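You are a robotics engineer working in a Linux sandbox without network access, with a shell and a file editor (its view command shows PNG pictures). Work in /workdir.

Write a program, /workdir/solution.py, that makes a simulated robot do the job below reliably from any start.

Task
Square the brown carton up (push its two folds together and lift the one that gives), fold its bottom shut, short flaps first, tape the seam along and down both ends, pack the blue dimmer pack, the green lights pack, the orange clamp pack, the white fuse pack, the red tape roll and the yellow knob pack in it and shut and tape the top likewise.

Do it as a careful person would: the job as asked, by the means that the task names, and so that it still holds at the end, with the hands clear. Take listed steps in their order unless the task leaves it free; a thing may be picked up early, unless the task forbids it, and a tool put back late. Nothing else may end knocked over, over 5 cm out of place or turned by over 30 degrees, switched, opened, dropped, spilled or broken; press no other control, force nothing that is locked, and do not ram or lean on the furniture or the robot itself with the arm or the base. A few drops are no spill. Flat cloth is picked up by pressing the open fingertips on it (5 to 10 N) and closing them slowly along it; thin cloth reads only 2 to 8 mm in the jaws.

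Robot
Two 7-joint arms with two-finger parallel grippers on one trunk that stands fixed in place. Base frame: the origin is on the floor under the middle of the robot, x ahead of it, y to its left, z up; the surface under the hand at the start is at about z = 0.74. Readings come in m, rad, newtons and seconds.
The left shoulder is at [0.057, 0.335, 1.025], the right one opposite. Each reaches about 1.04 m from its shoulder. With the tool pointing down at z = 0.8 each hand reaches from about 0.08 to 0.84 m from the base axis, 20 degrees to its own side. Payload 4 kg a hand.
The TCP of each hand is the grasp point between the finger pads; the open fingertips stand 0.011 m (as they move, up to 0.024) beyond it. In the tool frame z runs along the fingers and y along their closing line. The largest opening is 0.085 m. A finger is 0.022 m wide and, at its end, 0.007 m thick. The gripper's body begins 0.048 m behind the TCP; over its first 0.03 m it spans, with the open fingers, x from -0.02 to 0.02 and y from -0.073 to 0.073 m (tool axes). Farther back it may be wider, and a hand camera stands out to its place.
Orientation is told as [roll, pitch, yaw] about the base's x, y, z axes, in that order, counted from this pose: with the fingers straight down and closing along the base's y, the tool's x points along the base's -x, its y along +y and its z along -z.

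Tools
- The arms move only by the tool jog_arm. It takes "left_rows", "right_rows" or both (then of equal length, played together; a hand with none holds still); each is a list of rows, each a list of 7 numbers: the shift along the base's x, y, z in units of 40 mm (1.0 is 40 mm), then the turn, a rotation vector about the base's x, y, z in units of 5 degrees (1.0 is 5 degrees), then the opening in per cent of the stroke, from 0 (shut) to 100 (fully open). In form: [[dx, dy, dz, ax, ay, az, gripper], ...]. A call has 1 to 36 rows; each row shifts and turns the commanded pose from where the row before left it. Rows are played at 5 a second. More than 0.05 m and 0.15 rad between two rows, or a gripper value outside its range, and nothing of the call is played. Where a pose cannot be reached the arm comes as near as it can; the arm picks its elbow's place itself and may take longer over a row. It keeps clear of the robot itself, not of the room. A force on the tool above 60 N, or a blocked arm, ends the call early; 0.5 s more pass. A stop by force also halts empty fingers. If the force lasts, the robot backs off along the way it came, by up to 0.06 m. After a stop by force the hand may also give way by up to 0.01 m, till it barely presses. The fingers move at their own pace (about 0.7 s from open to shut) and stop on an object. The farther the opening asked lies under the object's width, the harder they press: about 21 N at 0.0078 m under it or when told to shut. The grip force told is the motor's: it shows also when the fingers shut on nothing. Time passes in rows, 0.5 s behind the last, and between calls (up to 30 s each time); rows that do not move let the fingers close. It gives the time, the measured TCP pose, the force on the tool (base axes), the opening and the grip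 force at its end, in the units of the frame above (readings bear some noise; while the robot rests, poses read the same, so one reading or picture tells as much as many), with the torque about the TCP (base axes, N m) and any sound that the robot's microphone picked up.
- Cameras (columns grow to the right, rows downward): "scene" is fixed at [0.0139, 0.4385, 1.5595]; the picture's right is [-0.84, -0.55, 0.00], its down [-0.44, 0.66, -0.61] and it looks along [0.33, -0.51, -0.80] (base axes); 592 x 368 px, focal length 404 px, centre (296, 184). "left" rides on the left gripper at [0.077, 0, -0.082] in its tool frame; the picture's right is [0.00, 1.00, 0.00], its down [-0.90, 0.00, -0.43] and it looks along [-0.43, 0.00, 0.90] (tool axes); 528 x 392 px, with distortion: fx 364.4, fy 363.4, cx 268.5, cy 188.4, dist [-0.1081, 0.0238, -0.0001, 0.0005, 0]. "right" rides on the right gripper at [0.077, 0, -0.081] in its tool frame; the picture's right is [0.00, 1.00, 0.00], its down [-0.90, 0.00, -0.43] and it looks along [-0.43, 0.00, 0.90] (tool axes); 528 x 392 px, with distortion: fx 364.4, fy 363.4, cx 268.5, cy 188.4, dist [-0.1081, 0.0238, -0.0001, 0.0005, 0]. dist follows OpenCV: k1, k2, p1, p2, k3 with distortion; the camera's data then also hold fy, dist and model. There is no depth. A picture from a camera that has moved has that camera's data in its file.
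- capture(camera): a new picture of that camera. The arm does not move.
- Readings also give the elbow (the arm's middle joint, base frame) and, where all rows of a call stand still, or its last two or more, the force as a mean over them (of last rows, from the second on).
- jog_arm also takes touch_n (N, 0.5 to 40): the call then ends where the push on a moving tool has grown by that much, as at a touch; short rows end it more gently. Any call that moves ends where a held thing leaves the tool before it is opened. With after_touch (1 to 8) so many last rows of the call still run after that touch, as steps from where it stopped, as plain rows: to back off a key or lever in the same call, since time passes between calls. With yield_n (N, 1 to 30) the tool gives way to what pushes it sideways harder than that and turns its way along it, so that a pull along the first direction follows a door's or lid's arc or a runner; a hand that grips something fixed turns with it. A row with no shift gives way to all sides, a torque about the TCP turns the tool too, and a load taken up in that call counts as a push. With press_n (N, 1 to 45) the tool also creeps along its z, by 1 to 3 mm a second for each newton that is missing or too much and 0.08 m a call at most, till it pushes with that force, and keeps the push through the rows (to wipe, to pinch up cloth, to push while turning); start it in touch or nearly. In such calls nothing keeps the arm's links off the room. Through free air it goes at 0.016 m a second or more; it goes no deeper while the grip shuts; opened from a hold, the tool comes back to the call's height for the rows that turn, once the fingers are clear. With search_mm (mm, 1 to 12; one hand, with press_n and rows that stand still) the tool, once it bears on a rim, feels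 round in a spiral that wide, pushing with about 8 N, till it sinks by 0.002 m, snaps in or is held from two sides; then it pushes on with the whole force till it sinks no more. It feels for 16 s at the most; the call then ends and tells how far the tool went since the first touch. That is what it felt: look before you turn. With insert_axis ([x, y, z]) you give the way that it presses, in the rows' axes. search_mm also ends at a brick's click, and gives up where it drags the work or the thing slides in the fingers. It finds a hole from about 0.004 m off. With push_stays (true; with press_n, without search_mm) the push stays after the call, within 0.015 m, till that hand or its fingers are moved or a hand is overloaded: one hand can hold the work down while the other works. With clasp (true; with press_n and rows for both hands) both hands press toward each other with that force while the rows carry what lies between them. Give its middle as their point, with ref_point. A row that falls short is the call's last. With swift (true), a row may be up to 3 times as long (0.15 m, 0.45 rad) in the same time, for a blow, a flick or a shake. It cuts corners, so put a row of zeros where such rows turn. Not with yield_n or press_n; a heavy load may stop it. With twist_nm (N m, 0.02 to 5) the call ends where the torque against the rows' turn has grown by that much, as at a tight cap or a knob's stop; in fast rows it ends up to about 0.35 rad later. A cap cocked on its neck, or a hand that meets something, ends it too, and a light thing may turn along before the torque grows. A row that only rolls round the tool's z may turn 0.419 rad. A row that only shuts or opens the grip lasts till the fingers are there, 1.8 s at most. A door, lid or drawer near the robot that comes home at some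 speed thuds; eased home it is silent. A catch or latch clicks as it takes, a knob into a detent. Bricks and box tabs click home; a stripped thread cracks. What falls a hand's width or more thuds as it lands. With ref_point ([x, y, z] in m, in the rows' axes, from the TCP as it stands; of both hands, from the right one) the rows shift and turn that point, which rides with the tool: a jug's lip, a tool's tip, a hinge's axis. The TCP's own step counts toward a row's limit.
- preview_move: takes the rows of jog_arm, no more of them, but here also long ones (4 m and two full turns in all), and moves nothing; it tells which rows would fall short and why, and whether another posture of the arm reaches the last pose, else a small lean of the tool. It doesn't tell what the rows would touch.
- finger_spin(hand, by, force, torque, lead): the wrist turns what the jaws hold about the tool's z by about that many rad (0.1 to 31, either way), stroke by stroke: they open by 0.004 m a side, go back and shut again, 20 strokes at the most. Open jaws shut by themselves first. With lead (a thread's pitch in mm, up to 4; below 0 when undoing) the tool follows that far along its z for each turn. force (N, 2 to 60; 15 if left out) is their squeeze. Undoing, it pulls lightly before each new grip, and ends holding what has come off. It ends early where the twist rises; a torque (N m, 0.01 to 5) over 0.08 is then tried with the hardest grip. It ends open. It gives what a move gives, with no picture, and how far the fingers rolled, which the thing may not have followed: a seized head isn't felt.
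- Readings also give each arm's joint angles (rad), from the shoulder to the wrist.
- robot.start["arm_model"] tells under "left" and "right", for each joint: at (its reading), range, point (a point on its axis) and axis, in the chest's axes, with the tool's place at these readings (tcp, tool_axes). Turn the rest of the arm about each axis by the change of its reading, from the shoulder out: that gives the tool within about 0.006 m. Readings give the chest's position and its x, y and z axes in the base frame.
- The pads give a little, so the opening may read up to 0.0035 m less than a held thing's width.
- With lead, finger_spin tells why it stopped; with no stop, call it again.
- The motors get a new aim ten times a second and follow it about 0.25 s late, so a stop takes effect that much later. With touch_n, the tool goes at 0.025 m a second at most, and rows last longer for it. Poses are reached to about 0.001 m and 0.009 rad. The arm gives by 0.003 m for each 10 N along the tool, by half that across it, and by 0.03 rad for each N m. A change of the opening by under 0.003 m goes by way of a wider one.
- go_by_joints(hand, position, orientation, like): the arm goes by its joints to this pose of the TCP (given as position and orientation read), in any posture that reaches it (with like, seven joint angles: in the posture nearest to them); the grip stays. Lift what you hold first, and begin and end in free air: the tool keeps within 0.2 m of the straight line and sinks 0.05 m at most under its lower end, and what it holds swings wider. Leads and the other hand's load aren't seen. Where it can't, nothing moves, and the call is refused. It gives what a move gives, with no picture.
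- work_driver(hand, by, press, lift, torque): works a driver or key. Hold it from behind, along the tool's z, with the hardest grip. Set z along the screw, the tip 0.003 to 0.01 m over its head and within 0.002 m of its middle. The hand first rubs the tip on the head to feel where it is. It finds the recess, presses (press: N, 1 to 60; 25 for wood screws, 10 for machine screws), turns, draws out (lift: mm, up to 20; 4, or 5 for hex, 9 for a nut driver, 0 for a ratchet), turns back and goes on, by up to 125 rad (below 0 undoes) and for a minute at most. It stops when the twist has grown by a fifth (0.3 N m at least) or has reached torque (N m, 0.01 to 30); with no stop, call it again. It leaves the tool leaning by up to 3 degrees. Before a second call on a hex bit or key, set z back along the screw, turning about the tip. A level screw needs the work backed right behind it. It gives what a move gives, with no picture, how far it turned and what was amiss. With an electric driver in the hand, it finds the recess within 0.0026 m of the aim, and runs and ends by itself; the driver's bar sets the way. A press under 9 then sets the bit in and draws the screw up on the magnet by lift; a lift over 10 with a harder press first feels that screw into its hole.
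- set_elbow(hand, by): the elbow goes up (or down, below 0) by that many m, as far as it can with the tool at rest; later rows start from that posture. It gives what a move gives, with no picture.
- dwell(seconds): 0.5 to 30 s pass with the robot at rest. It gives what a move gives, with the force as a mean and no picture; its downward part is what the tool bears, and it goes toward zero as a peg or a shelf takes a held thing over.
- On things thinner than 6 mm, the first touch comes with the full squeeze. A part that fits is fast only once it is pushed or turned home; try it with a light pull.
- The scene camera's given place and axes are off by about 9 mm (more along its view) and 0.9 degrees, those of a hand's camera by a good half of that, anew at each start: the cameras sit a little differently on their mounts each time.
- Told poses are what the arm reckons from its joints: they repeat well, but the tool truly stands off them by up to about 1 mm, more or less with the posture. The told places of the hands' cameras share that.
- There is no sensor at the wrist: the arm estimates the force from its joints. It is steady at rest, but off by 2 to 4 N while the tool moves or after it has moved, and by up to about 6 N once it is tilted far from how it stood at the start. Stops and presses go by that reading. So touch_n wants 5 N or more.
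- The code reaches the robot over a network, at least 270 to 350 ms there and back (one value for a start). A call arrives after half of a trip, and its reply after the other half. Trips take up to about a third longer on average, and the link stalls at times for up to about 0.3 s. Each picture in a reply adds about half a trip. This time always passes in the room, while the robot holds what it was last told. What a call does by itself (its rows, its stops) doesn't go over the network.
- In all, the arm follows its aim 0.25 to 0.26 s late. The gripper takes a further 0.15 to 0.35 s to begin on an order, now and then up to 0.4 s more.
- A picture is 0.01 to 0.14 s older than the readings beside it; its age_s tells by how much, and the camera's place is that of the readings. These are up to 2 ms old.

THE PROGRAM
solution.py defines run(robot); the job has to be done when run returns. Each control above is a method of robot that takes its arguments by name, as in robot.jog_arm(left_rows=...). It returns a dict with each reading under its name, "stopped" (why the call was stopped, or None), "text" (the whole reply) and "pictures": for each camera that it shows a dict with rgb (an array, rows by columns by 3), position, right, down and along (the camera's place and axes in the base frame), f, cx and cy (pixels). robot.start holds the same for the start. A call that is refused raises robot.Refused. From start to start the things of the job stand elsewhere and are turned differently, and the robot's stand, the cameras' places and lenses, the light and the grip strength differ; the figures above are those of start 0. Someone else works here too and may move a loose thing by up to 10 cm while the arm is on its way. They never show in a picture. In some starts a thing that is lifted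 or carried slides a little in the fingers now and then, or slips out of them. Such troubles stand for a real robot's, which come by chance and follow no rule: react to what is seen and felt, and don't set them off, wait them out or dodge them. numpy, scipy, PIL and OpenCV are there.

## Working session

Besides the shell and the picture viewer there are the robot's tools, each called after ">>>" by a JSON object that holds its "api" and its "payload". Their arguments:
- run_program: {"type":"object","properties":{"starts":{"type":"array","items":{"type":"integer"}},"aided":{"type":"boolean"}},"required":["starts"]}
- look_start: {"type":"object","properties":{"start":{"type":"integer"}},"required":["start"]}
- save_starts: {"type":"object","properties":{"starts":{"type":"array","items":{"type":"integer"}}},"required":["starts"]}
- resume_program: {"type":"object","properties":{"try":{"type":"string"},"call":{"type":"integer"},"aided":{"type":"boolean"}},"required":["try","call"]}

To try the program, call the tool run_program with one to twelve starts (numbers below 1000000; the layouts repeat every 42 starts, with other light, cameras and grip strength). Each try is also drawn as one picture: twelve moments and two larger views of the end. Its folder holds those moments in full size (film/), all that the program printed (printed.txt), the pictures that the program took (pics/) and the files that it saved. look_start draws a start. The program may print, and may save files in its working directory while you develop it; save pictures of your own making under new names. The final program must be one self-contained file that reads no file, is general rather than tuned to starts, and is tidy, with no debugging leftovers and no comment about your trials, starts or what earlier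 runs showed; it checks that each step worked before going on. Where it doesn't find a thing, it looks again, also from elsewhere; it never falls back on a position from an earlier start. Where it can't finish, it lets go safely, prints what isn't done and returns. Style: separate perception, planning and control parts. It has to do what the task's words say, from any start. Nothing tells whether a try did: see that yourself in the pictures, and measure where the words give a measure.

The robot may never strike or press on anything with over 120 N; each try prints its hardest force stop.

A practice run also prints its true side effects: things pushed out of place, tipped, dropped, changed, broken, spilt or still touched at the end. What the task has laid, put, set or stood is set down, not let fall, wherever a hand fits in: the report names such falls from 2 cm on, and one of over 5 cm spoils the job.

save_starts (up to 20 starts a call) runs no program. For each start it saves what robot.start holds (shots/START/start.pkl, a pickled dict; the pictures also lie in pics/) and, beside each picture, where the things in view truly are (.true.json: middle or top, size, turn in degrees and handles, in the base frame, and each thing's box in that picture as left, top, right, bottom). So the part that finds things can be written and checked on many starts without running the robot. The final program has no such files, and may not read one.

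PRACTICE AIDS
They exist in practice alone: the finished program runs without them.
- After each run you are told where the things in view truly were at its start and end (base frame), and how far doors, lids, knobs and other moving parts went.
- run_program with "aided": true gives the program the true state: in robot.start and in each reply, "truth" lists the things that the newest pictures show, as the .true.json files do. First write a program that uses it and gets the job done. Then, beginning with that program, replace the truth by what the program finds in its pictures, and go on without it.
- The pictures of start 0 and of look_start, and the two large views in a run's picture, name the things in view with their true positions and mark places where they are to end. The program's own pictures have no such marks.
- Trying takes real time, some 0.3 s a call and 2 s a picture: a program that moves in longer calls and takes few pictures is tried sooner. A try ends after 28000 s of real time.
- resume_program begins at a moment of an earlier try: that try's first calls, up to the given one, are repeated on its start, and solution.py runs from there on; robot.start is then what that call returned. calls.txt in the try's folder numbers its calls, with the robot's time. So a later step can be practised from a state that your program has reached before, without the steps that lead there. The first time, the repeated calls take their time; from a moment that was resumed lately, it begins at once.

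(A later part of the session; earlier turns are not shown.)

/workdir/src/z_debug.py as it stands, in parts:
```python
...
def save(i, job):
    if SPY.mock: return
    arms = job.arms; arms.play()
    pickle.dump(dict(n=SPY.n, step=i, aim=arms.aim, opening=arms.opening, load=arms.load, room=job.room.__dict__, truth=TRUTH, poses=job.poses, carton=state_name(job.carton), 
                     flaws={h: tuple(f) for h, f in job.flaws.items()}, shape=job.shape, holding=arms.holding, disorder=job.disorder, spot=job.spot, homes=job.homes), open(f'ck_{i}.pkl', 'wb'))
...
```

>>> {"api": "run_program", "payload": {"starts": [210,214,218,222,226,230,234,238,240,249]}}

```text
start 210: the program ran to its end; ended at 1009 s after 345 calls; force stops 0; side effects: none; picture: runs/078_start210/film.png
truly, at the start (base frame, m): brown carton middle [0.379, -0.084, 0.742], turned -75.0 degrees; blue dimmer pack middle [0.465, 0.235, 0.771], turned -89.0 degrees; brown carton inside top [0.336, -0.096, 0.814], turned -75.0 degrees; green lights pack middle [0.464, 0.129, 0.771], turned -93.0 degrees; white fuse pack middle [0.364, 0.131, 0.762], turned -87.0 degrees; yellow knob pack middle [0.266, 0.132, 0.765], turned -95.0 degrees; carton leaflet middle [0.656, -0.151, 0.873], turned -91.0 degrees; brown carton back top flap middle [0.499, -0.196, 0.751], turned to -0.1 degrees (shut 90.0, open 0.0); brown carton front top flap middle [0.463, -0.061, 0.742], turned to 0.0 degrees (shut 90.0, open 0.0); brown carton left top flap middle [0.451, -0.033, 0.748], turned to 0.0 degrees (shut 90.0, open 0.0); blue t-shirt middle [0.653, 0.433, 0.788], its own corners (two of the hem, then the upper outer ends) [[0.644, 0.527, 0.748], [0.672, 0.423, 0.746], [0.523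, 0.513, 0.756], [0.712, 0.502, 0.745]], the middle of its top edge [0.62, 0.322, 0.748], 12% lying open; grey laundry basket middle [0.63, 0.425, 0.785], turned 180.0 degrees; brown carton back wall middle [0.416, -0.219, 0.751], turned to 178.0 degrees (shut 90.0, open 0.0); brown carton left wall middle [0.371, -0.055, 0.748], turned to 2.0 degrees (shut 90.0, open 0.0); goods board middle [0.365, 0.185, 0.745], turned -91.0 degrees; brown carton back bottom flap middle [0.332, -0.241, 0.751], turned to 0.0 degrees (shut 90.0, open 0.0)
truly, at the end (base frame, m): brown carton middle [0.271, -0.071, 0.792], turned 70.0 degrees; blue tape gun middle [0.402, -0.48, 0.769], turned 10.0 degrees; blue t-shirt middle [0.653, 0.433, 0.788], its own corners (two of the hem, then the upper outer ends) [[0.644, 0.527, 0.748], [0.672, 0.423, 0.746], [0.523, 0.513, 0.756], [0.712, 0.502, 0.745]], the middle of its top edge [0.62, 0.322, 0.748], 12% lying open; grey laundry basket middle [0.63, 0.425, 0.785], turned 180.0 degrees
truly, parts that move: brown carton back top flap turns from 90 (shut) to 0 (open) degrees: -0.1 at the start, -20.7 to 90.3 on the way, 90.1 at the end; brown carton front top flap turns from 90 (shut) to 0 (open) degrees: 0 at the start, -20.1 to 90.4 on the way, 90.4 at the end; brown carton left top flap turns from 90 (shut) to 0 (open) degrees: 0 at the start, 0 to 106.7 on the way, 90 at the end; brown carton back wall turns from 90 (shut) to 0 (open) degrees: 178 at the start, 52.7 to 178 on the way, 91.5 at the end; brown carton left wall turns from 90 (shut) to 0 (open) degrees: 2 at the start, 2 to 127.3 on the way, 88.5 at the end; brown carton back bottom flap turns from 90 (shut) to 0 (open) degrees: 0 at the start, -21.7 to 90.4 on the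 way, 90.1 at the end; brown carton left bottom flap turns from 90 (shut) to 0 (open) degrees: 0 at the start, 0 to 152.1 on the way, 89.7 at the end; brown carton front bottom flap turns from 90 (shut) to 0 (open) degrees: -0 at the start, -19.9 to 90.4 on the way, 90 at the end
The carton is packed, shut and taped.

start 214: the program ran to its end; ended at 966 s after 326 calls; force stops 0; side effects: none; picture: runs/078_start214/film.png
truly, at the start (base frame, m): brown carton middle [0.392, -0.125, 0.742], turned -72.0 degrees; blue dimmer pack middle [0.54, 0.192, 0.771], turned -88.0 degrees; brown carton inside top [0.349, -0.139, 0.813], turned -72.0 degrees; green lights pack middle [0.54, 0.086, 0.771], turned -92.0 degrees; orange clamp pack middle [0.44, 0.192, 0.766], turned -93.0 degrees; white fuse pack middle [0.44, 0.086, 0.762], turned -86.0 degrees; red tape roll middle [0.342, 0.192, 0.76], turned -90.0 degrees; yellow knob pack middle [0.342, 0.086, 0.765], turned -94.0 degrees; brown carton back top flap middle [0.517, -0.232, 0.751], turned to 0.0 degrees (shut 90.0, open 0.0); carton leaflet middle [0.692, -0.206, 0.873], turned -89.0 degrees; brown carton back wall middle [0.434, -0.258, 0.751], turned to 178.0 degrees (shut 90.0, open 0.0); goods board middle [0.44, 0.14, 0.745], turned -90.0 degrees; brown carton front top flap middle [0.474, -0.099, 0.742], turned to 0.0 degrees (shut 90.0, open 0.0); brown carton left top flap middle [0.461, -0.071, 0.748], turned to 0.0 degrees (shut 90.0, open 0.0); brown carton back bottom flap middle [0.352, -0.285, 0.751], turned to 0.0 degrees (shut 90.0, open 0.0); brown carton left wall middle [0.383, -0.096, 0.748], turned to 2.0 degrees (shut 90.0, open 0.0)
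truly, at the end (base frame, m): brown carton middle [0.409, -0.088, 0.792], turned 40.0 degrees; blue tape gun middle [0.431, -0.554, 0.769], turned 4.0 degrees; goods board middle [0.44, 0.14, 0.745], turned -90.0 degrees; blue t-shirt middle [0.702, 0.384, 0.788], its own corners (two of the hem, then the upper outer ends) [[0.694, 0.478, 0.748], [0.721, 0.373, 0.746], [0.573, 0.464, 0.756], [0.762, 0.453, 0.745]], the middle of its top edge [0.67, 0.273, 0.748], 12% lying open; grey laundry basket middle [0.68, 0.375, 0.785], turned -180.0 degrees
truly, parts that move: brown carton back top flap turns from 90 (shut) to 0 (open) degrees: 0 at the start, -20.7 to 90.2 on the way, 90 at the end; brown carton back wall turns from 90 (shut) to 0 (open) degrees: 178 at the start, 45 to 178 on the way, 89.3 at the end; brown carton front top flap turns from 90 (shut) to 0 (open) degrees: 0 at the start, -20.5 to 90.3 on the way, 90.3 at the end; brown carton left top flap turns from 90 (shut) to 0 (open) degrees: 0 at the start, 0 to 106.7 on the way, 90 at the end; brown carton back bottom flap turns from 90 (shut) to 0 (open) degrees: 0 at the start, -20.9 to 90.4 on the way, 90 at the end; brown carton left wall turns from 90 (shut) to 0 (open) degrees: 2 at the start, 2 to 135 on the way, 90.7 at the end; brown carton left bottom flap turns from 90 (shut) to 0 (open) degrees: 0 at the start, 0 to 146.3 on the way, 89.7 at the end; brown carton front bottom flap turns from 90 (shut) to 0 (open) degrees: 0 at the start, -20.3 to 90.6 on the way, 90 at the end
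The carton is packed, shut and taped.

start 218: the program ran to its end; ended at 972 s after 327 calls; force stops 0; side effects: none; picture: runs/078_start218/film.png
truly, at the start (base frame, m): brown carton middle [0.39, -0.131, 0.742], turned -71.0 degrees; blue dimmer pack middle [0.454, 0.163, 0.771], turned -170.0 degrees; brown carton inside top [0.348, -0.146, 0.813], turned -71.0 degrees; green lights pack middle [0.349, 0.149, 0.771], turned -174.0 degrees; orange clamp pack middle [0.441, 0.262, 0.766], turned -175.0 degrees; white fuse pack middle [0.335, 0.248, 0.762], turned -168.0 degrees; red tape roll middle [0.427, 0.359, 0.76], turned -172.0 degrees; yellow knob pack middle [0.322, 0.345, 0.765], turned -176.0 degrees; carton leaflet middle [0.705, -0.178, 0.873], turned -96.0 degrees; brown carton front top flap middle [0.472, -0.103, 0.742], turned to 0.0 degrees (shut 90.0, open 0.0); brown carton back top flap middle [0.518, -0.235, 0.751], turned to 0.0 degrees (shut 90.0, open 0.0); brown carton left top flap middle [0.458, -0.075, 0.748], turned to 0.0 degrees (shut 90.0, open 0.0); brown carton back wall middle [0.436, -0.263, 0.751], turned to 178.0 degrees (shut 90.0, open 0.0); brown carton left wall middle [0.381, -0.102, 0.748], turned to 2.0 degrees (shut 90.0, open 0.0); brown carton left bottom flap middle [0.303, -0.13, 0.748], turned to 0.0 degrees (shut 90.0, open 0.0); brown carton front bottom flap middle [0.309, -0.159, 0.742], turned to 0.0 degrees (shut 90.0, open 0.0)
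truly, at the end (base frame, m): brown carton middle [0.402, -0.043, 0.792], turned 40.0 degrees; blue tape gun middle [0.454, -0.535, 0.769], turned 17.0 degrees; goods board middle [0.389, 0.255, 0.745], turned -172.0 degrees
truly, parts that move: brown carton front top flap turns from 90 (shut) to 0 (open) degrees: 0 at the start, -20.3 to 90.4 on the way, 90.3 at the end; brown carton back top flap turns from 90 (shut) to 0 (open) degrees: 0 at the start, -19.3 to 90.3 on the way, 90.1 at the end; brown carton left top flap turns from 90 (shut) to 0 (open) degrees: 0 at the start, 0 to 106.7 on the way, 90 at the end; brown carton back wall turns from 90 (shut) to 0 (open) degrees: 178 at the start, 45 to 178 on the way, 91.4 at the end; brown carton left wall turns from 90 (shut) to 0 (open) degrees: 2 at the start, 2 to 135 on the way, 88.6 at the end; brown carton left bottom flap turns from 90 (shut) to 0 (open) degrees: 0 at the start, 0 to 163.2 on the way, 89.7 at the end; brown carton front bottom flap turns from 90 (shut) to 0 (open) degrees: 0 at the start, -20 to 90.7 on the way, 90 at the end; brown carton back bottom flap turns from 90 (shut) to 0 (open) degrees: 0 at the start, -20.8 to 90.4 on the way, 90 at the end
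The carton is packed, shut and taped.

start 222: the program ran to its end; ended at 964 s after 316 calls; force stops 0; side effects: none; picture: runs/078_start222/film.png
truly, at the start (base frame, m): brown carton middle [0.507, -0.161, 0.742], turned -68.0 degrees; blue dimmer pack middle [0.64, 0.19, 0.771], turned -87.0 degrees; brown carton inside top [0.466, -0.177, 0.813], turned -68.0 degrees; green lights pack middle [0.642, 0.084, 0.771], turned -91.0 degrees; orange clamp pack middle [0.54, 0.188, 0.766], turned -92.0 degrees; white fuse pack middle [0.542, 0.082, 0.762], turned -85.0 degrees; red tape roll middle [0.442, 0.186, 0.76], turned -89.0 degrees; yellow knob pack middle [0.444, 0.08, 0.765], turned -93.0 degrees; goods board middle [0.541, 0.136, 0.745], turned -89.0 degrees; brown carton back bottom flap middle [0.479, -0.323, 0.751], turned to 0.0 degrees (shut 90.0, open 0.0); brown carton back wall middle [0.559, -0.29, 0.751], turned to 178.0 degrees (shut 90.0, open 0.0); brown carton front bottom flap middle [0.427, -0.193, 0.742], turned to 0.0 degrees (shut 90.0, open 0.0); brown carton left bottom flap middle [0.419, -0.163, 0.748], turned to 0.0 degrees (shut 90.0, open 0.0); brown carton left wall middle [0.496, -0.133, 0.748], turned to 2.0 degrees (shut 90.0, open 0.0); brown carton back top flap middle [0.639, -0.258, 0.751], turned to 0.0 degrees (shut 90.0, open 0.0); brown carton left top flap middle [0.573, -0.102, 0.748], turned to 0.0 degrees (shut 90.0, open 0.0)
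truly, at the end (base frame, m): brown carton middle [0.428, -0.086, 0.792], turned 34.0 degrees; blue tape gun middle [0.55, -0.525, 0.769], turned 0.0 degrees
truly, parts that move: brown carton back bottom flap turns from 90 (shut) to 0 (open) degrees: 0 at the start, -20.1 to 90.3 on the way, 90 at the end; brown carton back wall turns from 90 (shut) to 0 (open) degrees: 178 at the start, 45 to 178 on the way, 90.7 at the end; brown carton front bottom flap turns from 90 (shut) to 0 (open) degrees: 0 at the start, -20.1 to 90.5 on the way, 90 at the end; brown carton left bottom flap turns from 90 (shut) to 0 (open) degrees: 0 at the start, 0 to 161.9 on the way, 89.7 at the end; brown carton left wall turns from 90 (shut) to 0 (open) degrees: 2 at the start, 2 to 135 on the way, 89.3 at the end; brown carton back top flap turns from 90 (shut) to 0 (open) degrees: 0 at the start, -20 to 90.3 on the way, 90.1 at the end; brown carton left top flap turns from 90 (shut) to 0 (open) degrees: 0 at the start, 0 to 106.7 on the way, 90 at the end; brown carton front top flap turns from 90 (shut) to 0 (open) degrees: 0 at the start, -19.7 to 90.3 on the way, 90.3 at the end
The carton is packed, shut and taped.

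start 226: the program ran to its end; ended at 945 s after 317 calls; force stops 0; side effects: none; picture: runs/078_start226/film.png
truly, at the start (base frame, m): brown carton middle [0.389, -0.167, 0.742], turned -79.0 degrees; blue dimmer pack middle [0.49, 0.142, 0.771], turned -88.0 degrees; brown carton inside top [0.345, -0.175, 0.813], turned -79.0 degrees; green lights pack middle [0.49, 0.036, 0.771], turned -92.0 degrees; orange clamp pack middle [0.39, 0.142, 0.766], turned -93.0 degrees; white fuse pack middle [0.39, 0.036, 0.762], turned -86.0 degrees; red tape roll middle [0.292, 0.142, 0.76], turned -90.0 degrees; yellow knob pack middle [0.292, 0.036, 0.765], turned -94.0 degrees; carton leaflet middle [0.666, -0.246, 0.873], turned -88.0 degrees; brown carton back top flap middle [0.501, -0.287, 0.751], turned to 0.0 degrees (shut 90.0, open 0.0); brown carton back wall middle [0.416, -0.304, 0.751], turned to 178.0 degrees (shut 90.0, open 0.0); brown carton front top flap middle [0.474, -0.15, 0.742], turned to 0.0 degrees (shut 90.0, open 0.0); brown carton left top flap middle [0.464, -0.121, 0.748], turned to 0.0 degrees (shut 90.0, open 0.0); brown carton left wall middle [0.383, -0.137, 0.748], turned to 2.0 degrees (shut 90.0, open 0.0); brown carton back bottom flap middle [0.332, -0.321, 0.751], turned to 0.0 degrees (shut 90.0, open 0.0); goods board middle [0.39, 0.09, 0.745], turned -90.0 degrees
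truly, at the end (base frame, m): brown carton middle [0.366, -0.141, 0.792], turned 45.0 degrees; blue tape gun middle [0.397, -0.614, 0.769], turned 19.0 degrees
truly, parts that move: brown carton back top flap turns from 90 (shut) to 0 (open) degrees: 0 at the start, -20.2 to 90.4 on the way, 90 at the end; brown carton back wall turns from 90 (shut) to 0 (open) degrees: 178 at the start, 45 to 178 on the way, 90.6 at the end; brown carton front top flap turns from 90 (shut) to 0 (open) degrees: 0 at the start, -20.6 to 90.3 on the way, 90.3 at the end; brown carton left top flap turns from 90 (shut) to 0 (open) degrees: 0 at the start, 0 to 106.7 on the way, 90 at the end; brown carton left wall turns from 90 (shut) to 0 (open) degrees: 2 at the start, 2 to 135 on the way, 89.4 at the end; brown carton back bottom flap turns from 90 (shut) to 0 (open) degrees: 0 at the start, -20.3 to 90.4 on the way, 90 at the end; brown carton left bottom flap turns from 90 (shut) to 0 (open) degrees: 0 at the start, 0 to 160.2 on the way, 89.7 at the end; brown carton front bottom flap turns from 90 (shut) to 0 (open) degrees: 0 at the start, -21.2 to 90.5 on the way, 90 at the end
The carton is packed, shut and taped.

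start 230: the program ran to its end; ended at 906 s after 299 calls; force stops 0; side effects: none; picture: runs/078_start230/film.png
truly, at the start (base frame, m): brown carton middle [0.47, -0.225, 0.742], turned -90.0 degrees; blue dimmer pack middle [0.59, 0.092, 0.771], turned -88.0 degrees; brown carton inside top [0.425, -0.225, 0.813], turned -90.0 degrees; green lights pack middle [0.59, -0.014, 0.771], turned -92.0 degrees; orange clamp pack middle [0.49, 0.092, 0.766], turned -93.0 degrees; white fuse pack middle [0.49, -0.014, 0.762], turned -86.0 degrees; red tape roll middle [0.392, 0.092, 0.76], turned -90.0 degrees; yellow knob pack middle [0.392, -0.014, 0.765], turned -94.0 degrees; goods board middle [0.49, 0.04, 0.745], turned -90.0 degrees; brown carton left wall middle [0.47, -0.195, 0.748], turned to 2.0 degrees (shut 90.0, open 0.0); brown carton back wall middle [0.47, -0.365, 0.751], turned to 178.0 degrees (shut 90.0, open 0.0); brown carton left top flap middle [0.553, -0.195, 0.748], turned to 0.0 degrees (shut 90.0, open 0.0); brown carton left bottom flap middle [0.388, -0.195, 0.748], turned to 0.0 degrees (shut 90.0, open 0.0); brown carton front top flap middle [0.556, -0.225, 0.742], turned to 0.0 degrees (shut 90.0, open 0.0); brown carton front bottom flap middle [0.384, -0.225, 0.742], turned to 0.0 degrees (shut 90.0, open 0.0); brown carton back top flap middle [0.556, -0.365, 0.751], turned to 0.0 degrees (shut 90.0, open 0.0)
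truly, at the end (base frame, m): brown carton middle [0.4, -0.181, 0.792], turned 35.0 degrees; blue tape gun middle [0.502, -0.624, 0.769], turned -1.0 degrees
truly, parts that move: brown carton left wall turns from 90 (shut) to 0 (open) degrees: 2 at the start, 2 to 135 on the way, 89.4 at the end; brown carton back wall turns from 90 (shut) to 0 (open) degrees: 178 at the start, 45 to 178 on the way, 90.6 at the end; brown carton left top flap turns from 90 (shut) to 0 (open) degrees: 0 at the start, 0 to 106.8 on the way, 90 at the end; brown carton left bottom flap turns from 90 (shut) to 0 (open) degrees: 0 at the start, 0 to 164.6 on the way, 89.7 at the end; brown carton front top flap turns from 90 (shut) to 0 (open) degrees: 0 at the start, -20.7 to 90.3 on the way, 90.3 at the end; brown carton front bottom flap turns from 90 (shut) to 0 (open) degrees: 0 at the start, -20.1 to 90.5 on the way, 90 at the end; brown carton back top flap turns from 90 (shut) to 0 (open) degrees: 0 at the start, -20.5 to 90.1 on the way, 89.9 at the end; brown carton back bottom flap turns from 90 (shut) to 0 (open) degrees: 0 at the start, -21.9 to 90.3 on the way, 90 at the end
The carton is packed, shut and taped.

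start 234: the program ran to its end; ended at 953 s after 316 calls; force stops 0; side effects: none; picture: runs/078_start234/film.png
truly, at the start (base frame, m): brown carton middle [0.352, -0.248, 0.742], turned -90.0 degrees; blue dimmer pack middle [0.519, 0.088, 0.771], turned -89.0 degrees; brown carton inside top [0.308, -0.249, 0.813], turned -90.0 degrees; green lights pack middle [0.518, -0.018, 0.771], turned -93.0 degrees; orange clamp pack middle [0.419, 0.089, 0.766], turned -94.0 degrees; white fuse pack middle [0.418, -0.017, 0.762], turned -87.0 degrees; red tape roll middle [0.321, 0.09, 0.76], turned -91.0 degrees; yellow knob pack middle [0.32, -0.016, 0.765], turned -95.0 degrees; carton leaflet middle [0.667, -0.314, 0.873], turned -88.0 degrees; brown carton back top flap middle [0.44, -0.388, 0.751], turned to 0.0 degrees (shut 90.0, open 0.0); goods board middle [0.418, 0.037, 0.745], turned -91.0 degrees; brown carton back wall middle [0.353, -0.388, 0.751], turned to 178.0 degrees (shut 90.0, open 0.0); blue tape gun middle [0.41, -0.627, 0.769], turned 3.0 degrees; brown carton front top flap middle [0.438, -0.248, 0.742], turned to 0.0 degrees (shut 90.0, open 0.0); brown carton left top flap middle [0.434, -0.218, 0.748], turned to 0.0 degrees (shut 90.0, open 0.0); brown carton back bottom flap middle [0.267, -0.389, 0.751], turned to 0.0 degrees (shut 90.0, open 0.0)
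truly, at the end (base frame, m): brown carton middle [0.351, -0.189, 0.792], turned 44.0 degrees; blue tape gun middle [0.402, -0.628, 0.769], turned 2.0 degrees
truly, parts that move: brown carton back top flap turns from 90 (shut) to 0 (open) degrees: 0 at the start, -19.9 to 90.2 on the way, 90 at the end; brown carton back wall turns from 90 (shut) to 0 (open) degrees: 178 at the start, 45 to 178 on the way, 90.7 at the end; brown carton front top flap turns from 90 (shut) to 0 (open) degrees: 0 at the start, -20.6 to 90.3 on the way, 90.3 at the end; brown carton left top flap turns from 90 (shut) to 0 (open) degrees: 0 at the start, 0 to 106.7 on the way, 90 at the end; brown carton back bottom flap turns from 90 (shut) to 0 (open) degrees: 0 at the start, -21.2 to 90.3 on the way, 90 at the end; brown carton left wall turns from 90 (shut) to 0 (open) degrees: 2 at the start, 2 to 135 on the way, 89.3 at the end; brown carton left bottom flap turns from 90 (shut) to 0 (open) degrees: 0 at the start, 0 to 158.8 on the way, 89.7 at the end; brown carton front bottom flap turns from 90 (shut) to 0 (open) degrees: 0 at the start, -21.2 to 90.6 on the way, 90 at the end
The carton is packed, shut and taped.

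start 238: the program ran to its end; ended at 1028 s after 339 calls; force stops 0; side effects: none; picture: runs/078_start238/film.png
truly, at the start (base frame, m): brown carton middle [0.394, -0.294, 0.742], turned -78.0 degrees; blue dimmer pack middle [0.499, 0.084, 0.771], turned -95.0 degrees; brown carton inside top [0.351, -0.303, 0.813], turned -78.0 degrees; green lights pack middle [0.487, -0.021, 0.771], turned -99.0 degrees; orange clamp pack middle [0.4, 0.096, 0.766], turned -100.0 degrees; white fuse pack middle [0.388, -0.01, 0.762], turned -93.0 degrees; red tape roll middle [0.303, 0.107, 0.76], turned -96.0 degrees; yellow knob pack middle [0.291, 0.001, 0.765], turned -101.0 degrees; goods board middle [0.394, 0.044, 0.745], turned -97.0 degrees; brown carton back top flap middle [0.508, -0.413, 0.751], turned to 0.0 degrees (shut 90.0, open 0.0); brown carton back wall middle [0.423, -0.43, 0.751], turned to 178.0 degrees (shut 90.0, open 0.0); carton leaflet middle [0.66, -0.245, 0.873], turned -90.0 degrees; brown carton back bottom flap middle [0.339, -0.448, 0.751], turned to 0.0 degrees (shut 90.0, open 0.0); brown carton front top flap middle [0.479, -0.276, 0.742], turned to 0.0 degrees (shut 90.0, open 0.0); blue tape gun middle [0.387, -0.601, 0.769], turned -1.0 degrees; brown carton left top flap middle [0.469, -0.247, 0.748], turned to 0.0 degrees (shut 90.0, open 0.0)
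truly, at the end (base frame, m): brown carton middle [0.371, -0.144, 0.792], turned 45.0 degrees; blue tape gun middle [0.381, -0.603, 0.769], turned -1.0 degrees
truly, parts that move: brown carton back top flap turns from 90 (shut) to 0 (open) degrees: 0 at the start, -20.5 to 90.2 on the way, 90 at the end; brown carton back wall turns from 90 (shut) to 0 (open) degrees: 178 at the start, 45 to 178 on the way, 90.8 at the end; brown carton back bottom flap turns from 90 (shut) to 0 (open) degrees: 0 at the start, -22.8 to 90.3 on the way, 90 at the end; brown carton front top flap turns from 90 (shut) to 0 (open) degrees: 0 at the start, -19.9 to 90.3 on the way, 90.3 at the end; brown carton left top flap turns from 90 (shut) to 0 (open) degrees: 0 at the start, 0 to 106.8 on the way, 90 at the end; brown carton left wall turns from 90 (shut) to 0 (open) degrees: 2 at the start, 2 to 135 on the way, 89.2 at the end; brown carton front bottom flap turns from 90 (shut) to 0 (open) degrees: 0 at the start, -20 to 90.4 on the way, 90 at the end; brown carton left bottom flap turns from 90 (shut) to 0 (open) degrees: 0 at the start, 0 to 162.2 on the way, 89.7 at the end
The carton is packed, shut and taped.

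start 240: the program ran to its end; ended at 952 s after 323 calls; force stops 0; side effects: none; picture: runs/078_start240/film.png
truly, at the start (base frame, m): brown carton middle [0.418, -0.084, 0.742], turned -90.0 degrees; blue dimmer pack middle [0.49, 0.192, 0.771], turned -88.0 degrees; brown carton inside top [0.373, -0.084, 0.814], turned -90.0 degrees; green lights pack middle [0.49, 0.086, 0.771], turned -92.0 degrees; orange clamp pack middle [0.39, 0.192, 0.766], turned -93.0 degrees; white fuse pack middle [0.39, 0.086, 0.762], turned -86.0 degrees; red tape roll middle [0.292, 0.192, 0.76], turned -90.0 degrees; yellow knob pack middle [0.292, 0.086, 0.765], turned -94.0 degrees; brown carton left wall middle [0.418, -0.054, 0.748], turned to 2.0 degrees (shut 90.0, open 0.0); brown carton left top flap middle [0.5, -0.054, 0.748], turned to 0.0 degrees (shut 90.0, open 0.0); brown carton front top flap middle [0.504, -0.084, 0.742], turned to -0.0 degrees (shut 90.0, open 0.0); brown carton back wall middle [0.418, -0.224, 0.751], turned to 178.0 degrees (shut 90.0, open 0.0); carton leaflet middle [0.66, -0.195, 0.873], turned -90.0 degrees; goods board middle [0.39, 0.14, 0.745], turned -90.0 degrees; brown carton back top flap middle [0.504, -0.224, 0.751], turned to 0.0 degrees (shut 90.0, open 0.0); brown carton left bottom flap middle [0.335, -0.054, 0.748], turned to 0.0 degrees (shut 90.0, open 0.0)
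truly, at the end (base frame, m): brown carton middle [0.367, -0.095, 0.792], turned 50.0 degrees; blue tape gun middle [0.4, -0.525, 0.769], turned 0.0 degrees; blue t-shirt middle [0.653, 0.383, 0.788], its own corners (two of the hem, then the upper outer ends) [[0.644, 0.477, 0.748], [0.672, 0.373, 0.746], [0.523, 0.463, 0.756], [0.712, 0.452, 0.745]], the middle of its top edge [0.62, 0.272, 0.748], 12% lying open; grey laundry basket middle [0.63, 0.375, 0.785], turned 180.0 degrees; goods board middle [0.39, 0.14, 0.745], turned -90.0 degrees
truly, parts that move: brown carton left wall turns from 90 (shut) to 0 (open) degrees: 2 at the start, 2 to 135 on the way, 90.4 at the end; brown carton left top flap turns from 90 (shut) to 0 (open) degrees: 0 at the start, 0 to 106.7 on the way, 90 at the end; brown carton front top flap turns from 90 (shut) to 0 (open) degrees: -0 at the start, -19.2 to 90.3 on the way, 90.3 at the end; brown carton back wall turns from 90 (shut) to 0 (open) degrees: 178 at the start, 45 to 178 on the way, 89.6 at the end; brown carton back top flap turns from 90 (shut) to 0 (open) degrees: 0 at the start, -21.1 to 90.3 on the way, 90.1 at the end; brown carton left bottom flap turns from 90 (shut) to 0 (open) degrees: 0 at the start, 0 to 149.7 on the way, 89.7 at the end; brown carton front bottom flap turns from 90 (shut) to 0 (open) degrees: -0 at the start, -19.3 to 90.4 on the way, 90 at the end; brown carton back bottom flap turns from 90 (shut) to 0 (open) degrees: 0 at the start, -21.3 to 90.4 on the way, 90 at the end
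The carton is packed, shut and taped.

start 249: the program ran to its end; ended at 999 s after 335 calls; force stops 0; side effects: none; picture: runs/078_start249/film.png
truly, at the start (base frame, m): brown carton middle [0.379, -0.224, 0.742], turned -83.0 degrees; blue dimmer pack middle [0.398, -0.046, 0.771], turned -175.0 degrees; brown carton inside top [0.334, -0.229, 0.813], turned -83.0 degrees; green lights pack middle [0.292, -0.052, 0.771], turned -179.0 degrees; orange clamp pack middle [0.392, 0.054, 0.766], turned -180.0 degrees; white fuse pack middle [0.286, 0.048, 0.762], turned -173.0 degrees; red tape roll middle [0.386, 0.152, 0.76], turned -177.0 degrees; yellow knob pack middle [0.28, 0.146, 0.765], turned 179.0 degrees; carton leaflet middle [0.658, -0.267, 0.873], turned -88.0 degrees; brown carton back top flap middle [0.482, -0.351, 0.751], turned to 0.0 degrees (shut 90.0, open 0.0); brown carton back wall middle [0.396, -0.362, 0.751], turned to 178.0 degrees (shut 90.0, open 0.0); blue tape gun middle [0.408, -0.617, 0.769], turned 9.0 degrees; brown carton back bottom flap middle [0.311, -0.373, 0.751], turned to 0.0 degrees (shut 90.0, open 0.0); blue t-shirt middle [0.652, 0.283, 0.788], its own corners (two of the hem, then the upper outer ends) [[0.644, 0.378, 0.748], [0.671, 0.273, 0.746], [0.523, 0.364, 0.756], [0.712, 0.353, 0.745]], the middle of its top edge [0.62, 0.173, 0.748], 12% lying open; grey laundry basket middle [0.63, 0.275, 0.785], turned -180.0 degrees; brown carton front top flap middle [0.464, -0.213, 0.742], turned to 0.0 degrees (shut 90.0, open 0.0)
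truly, at the end (base frame, m): brown carton middle [0.35, -0.195, 0.792], turned 46.0 degrees; blue tape gun middle [0.403, -0.619, 0.769], turned 8.0 degrees
truly, parts that move: brown carton back top flap turns from 90 (shut) to 0 (open) degrees: 0 at the start, -21.2 to 90.3 on the way, 90.1 at the end; brown carton back wall turns from 90 (shut) to 0 (open) degrees: 178 at the start, 45 to 178 on the way, 90.9 at the end; brown carton back bottom flap turns from 90 (shut) to 0 (open) degrees: 0 at the start, -21.1 to 90.5 on the way, 90 at the end; brown carton front top flap turns from 90 (shut) to 0 (open) degrees: 0 at the start, -20.8 to 90.4 on the way, 90.3 at the end; brown carton left wall turns from 90 (shut) to 0 (open) degrees: 2 at the start, 2 to 135 on the way, 89.1 at the end; brown carton left top flap turns from 90 (shut) to 0 (open) degrees: 0 at the start, 0 to 106.7 on the way, 90 at the end; brown carton left bottom flap turns from 90 (shut) to 0 (open) degrees: 0 at the start, 0 to 164.5 on the way, 89.7 at the end; brown carton front bottom flap turns from 90 (shut) to 0 (open) degrees: 0 at the start, -21.5 to 90.7 on the way, 90 at the end
Trying again to pack the yellow knob pack: the arms find no way to do it.
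The carton is packed, shut and taped.
```

```bash
cd /workdir && cmp solution.py old/final78.py && echo same && wc solution.py && ls runs | tail -20 && ls runs/078_start249 && cat runs/078_start249/printed.txt && ls runs/078_start249/film | head -30
```

```text
same
  2431  15224 123918 solution.py
076_start116
076_start117
076_start118
076_start120
076_start121
076_start122
076_start123
076_start124
076_start125
077_start123
078_start210
078_start214
078_start218
078_start222
078_start226
078_start230
078_start234
078_start238
078_start240
078_start249
calls.txt
film
film.png
pics
printed.txt
solution.py
Trying again to pack the yellow knob pack: the arms find no way to do it.
The carton is packed, shut and taped.
00_0s.png
01_38s.png
02_85s.png
03_126s.png
04_189s.png
05_238s.png
06_305s.png
07_381s.png
08_503s.png
09_662s.png
10_822s.png
11_999s.png
```

View /workdir/runs/078_start249/film.png

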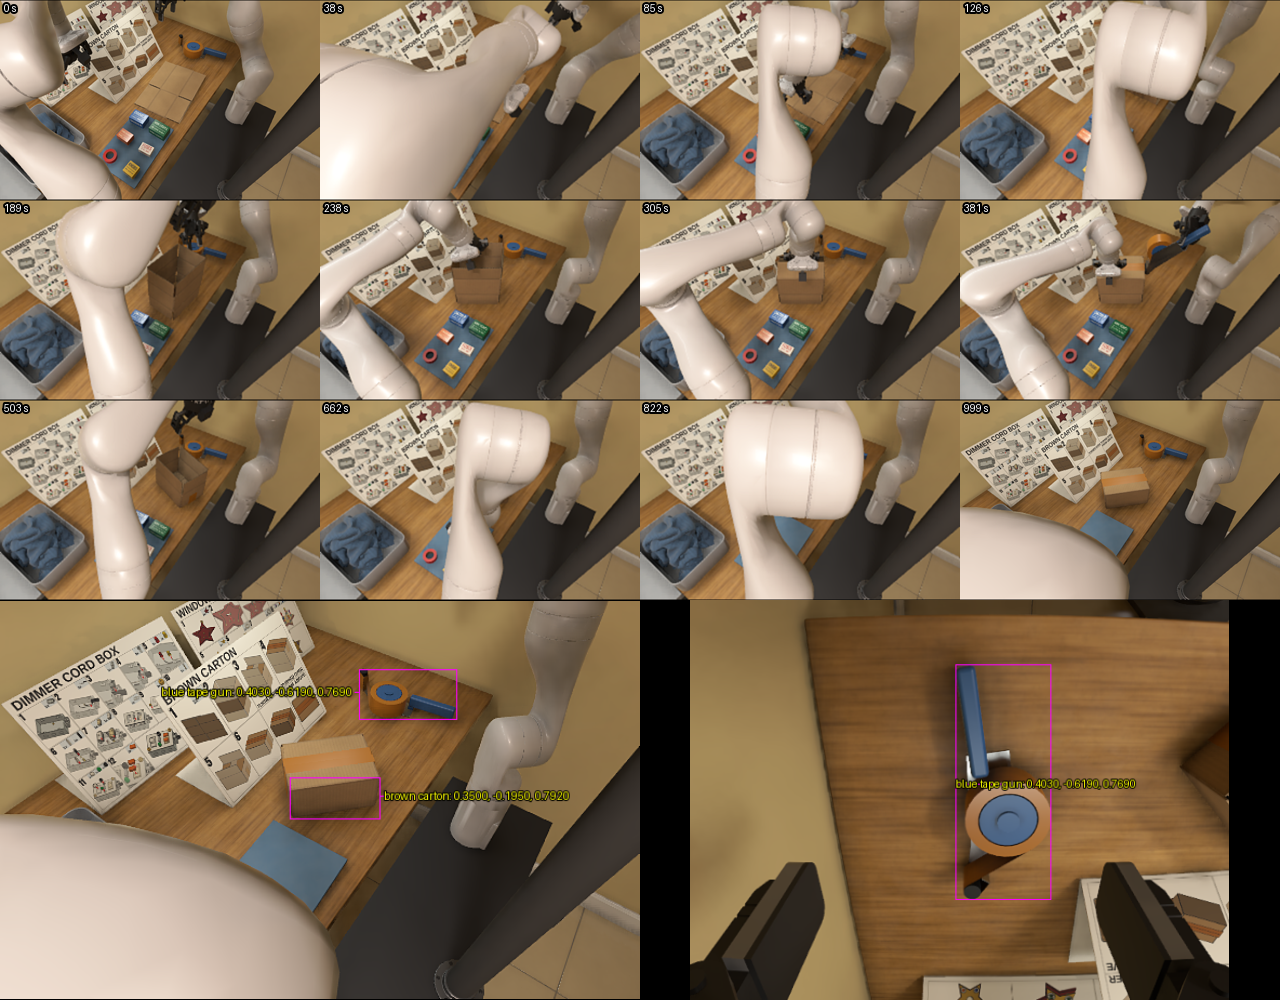

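```bash
cd /workdir && ls runs/078_start249/pics | grep -v json | tr '\n' ' '; echo; wc -l runs/078_start*/calls.txt; for d in runs/078_start*; do tail -1 $d/calls.txt | cut -c1-150; done; python3 -c "
from PIL import Image
print(Image.open('runs/078_start249/film.png').size, Image.open('runs/078_start249/film/11_999s.png').size)"
```

```text
000_left.png 000_right.png 000_scene.png 002_left.png 003_right.png 006_left.png 007_right.png 009_right.png 012_left.png 013_right.png 015_left.png 016_right.png 019_left.png 020_right.png 023_left.png 024_right.png 027_left.png 029_left.png 030_right.png 036_left.png 041_left.png 042_right.png 053_left.png 056_left.png 064_left.png 065_right.png 076_left.png 080_right.png 088_left.png 091_right.png 092_left.png 098_left.png 100_left.png 102_right.png 111_left.png 114_left.png 115_right.png 122_left.png 124_right.png 126_right.png 139_left.png 166_left.png 170_right.png 179_left.png 180_right.png 188_left.png 192_left.png 199_left.png 202_left.png 203_right.png 208_left.png 210_left.png 216_left.png 220_left.png 227_left.png 232_left.png 236_left.png 239_left.png 244_left.png 248_left.png 250_left.png 256_left.png 260_left.png 262_left.png 267_left.png 272_left.png 274_left.png 279_left.png 282_right.png 292_right.png 297_right.png 302_right.png 304_right.png 305_left.png 313_left.png 319_left.png 335_left.png 337_right.png 339_right.png 351_left.png 374_left.png 376_left.png 378_right.png 
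  345 runs/078_start210/calls.txt
  326 runs/078_start214/calls.txt
  327 runs/078_start218/calls.txt
  316 runs/078_start222/calls.txt
  317 runs/078_start226/calls.txt
  299 runs/078_start230/calls.txt
  316 runs/078_start234/calls.txt
  339 runs/078_start238/calls.txt
  323 runs/078_start240/calls.txt
  335 runs/078_start249/calls.txt
 3243 total
345 1008.9 s jog_arm
326 965.4 s jog_arm
327 972.3 s jog_arm
316 964.2 s jog_arm
317 945.3 s jog_arm
299 906.0 s jog_arm
316 953.3 s jog_arm
339 1028.2 s jog_arm
323 951.7 s jog_arm
335 998.3 s jog_arm
(1280, 1000) (640, 400)
```

```bash
cd /workdir && cat > tmp/endsheet.py <<'E'
import glob,sys,os
from PIL import Image,ImageDraw
ds=sorted(glob.glob('runs/%s_start*'%sys.argv[1]))
W,H=480,300
sheet=Image.new('RGB',(W*4,H*3))
for i,d in enumerate(ds):
    im=Image.open(d+'/film.png').crop((0,600,640,1000)).resize((W,H))
    ImageDraw.Draw(im).text((4,4),d,fill=(255,0,0))
    sheet.paste(im,((i%4)*W,(i//4)*H))
sheet.save('tmp/end_%s.png'%sys.argv[1])
W,H=396,294
for half in (0,1):
    sheet=Image.new('RGB',(W*4,H*5))
    for i,d in enumerate(ds[half*5:half*5+5]):
        ps=sorted(p for p in glob.glob(d+'/pics/*.png'))[-5:-1]
        for j,p in enumerate(ps):
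            im=Image.open(p).resize((W,H))
            ImageDraw.Draw(im).text((4,4),p[5:],fill=(255,255,0))
            sheet.paste(im,(j*W,i*H))
    sheet.save('tmp/last_%s_%d.png'%(sys.argv[1],half))
E
python3 tmp/endsheet.py 078
```

```text
(no output)
```

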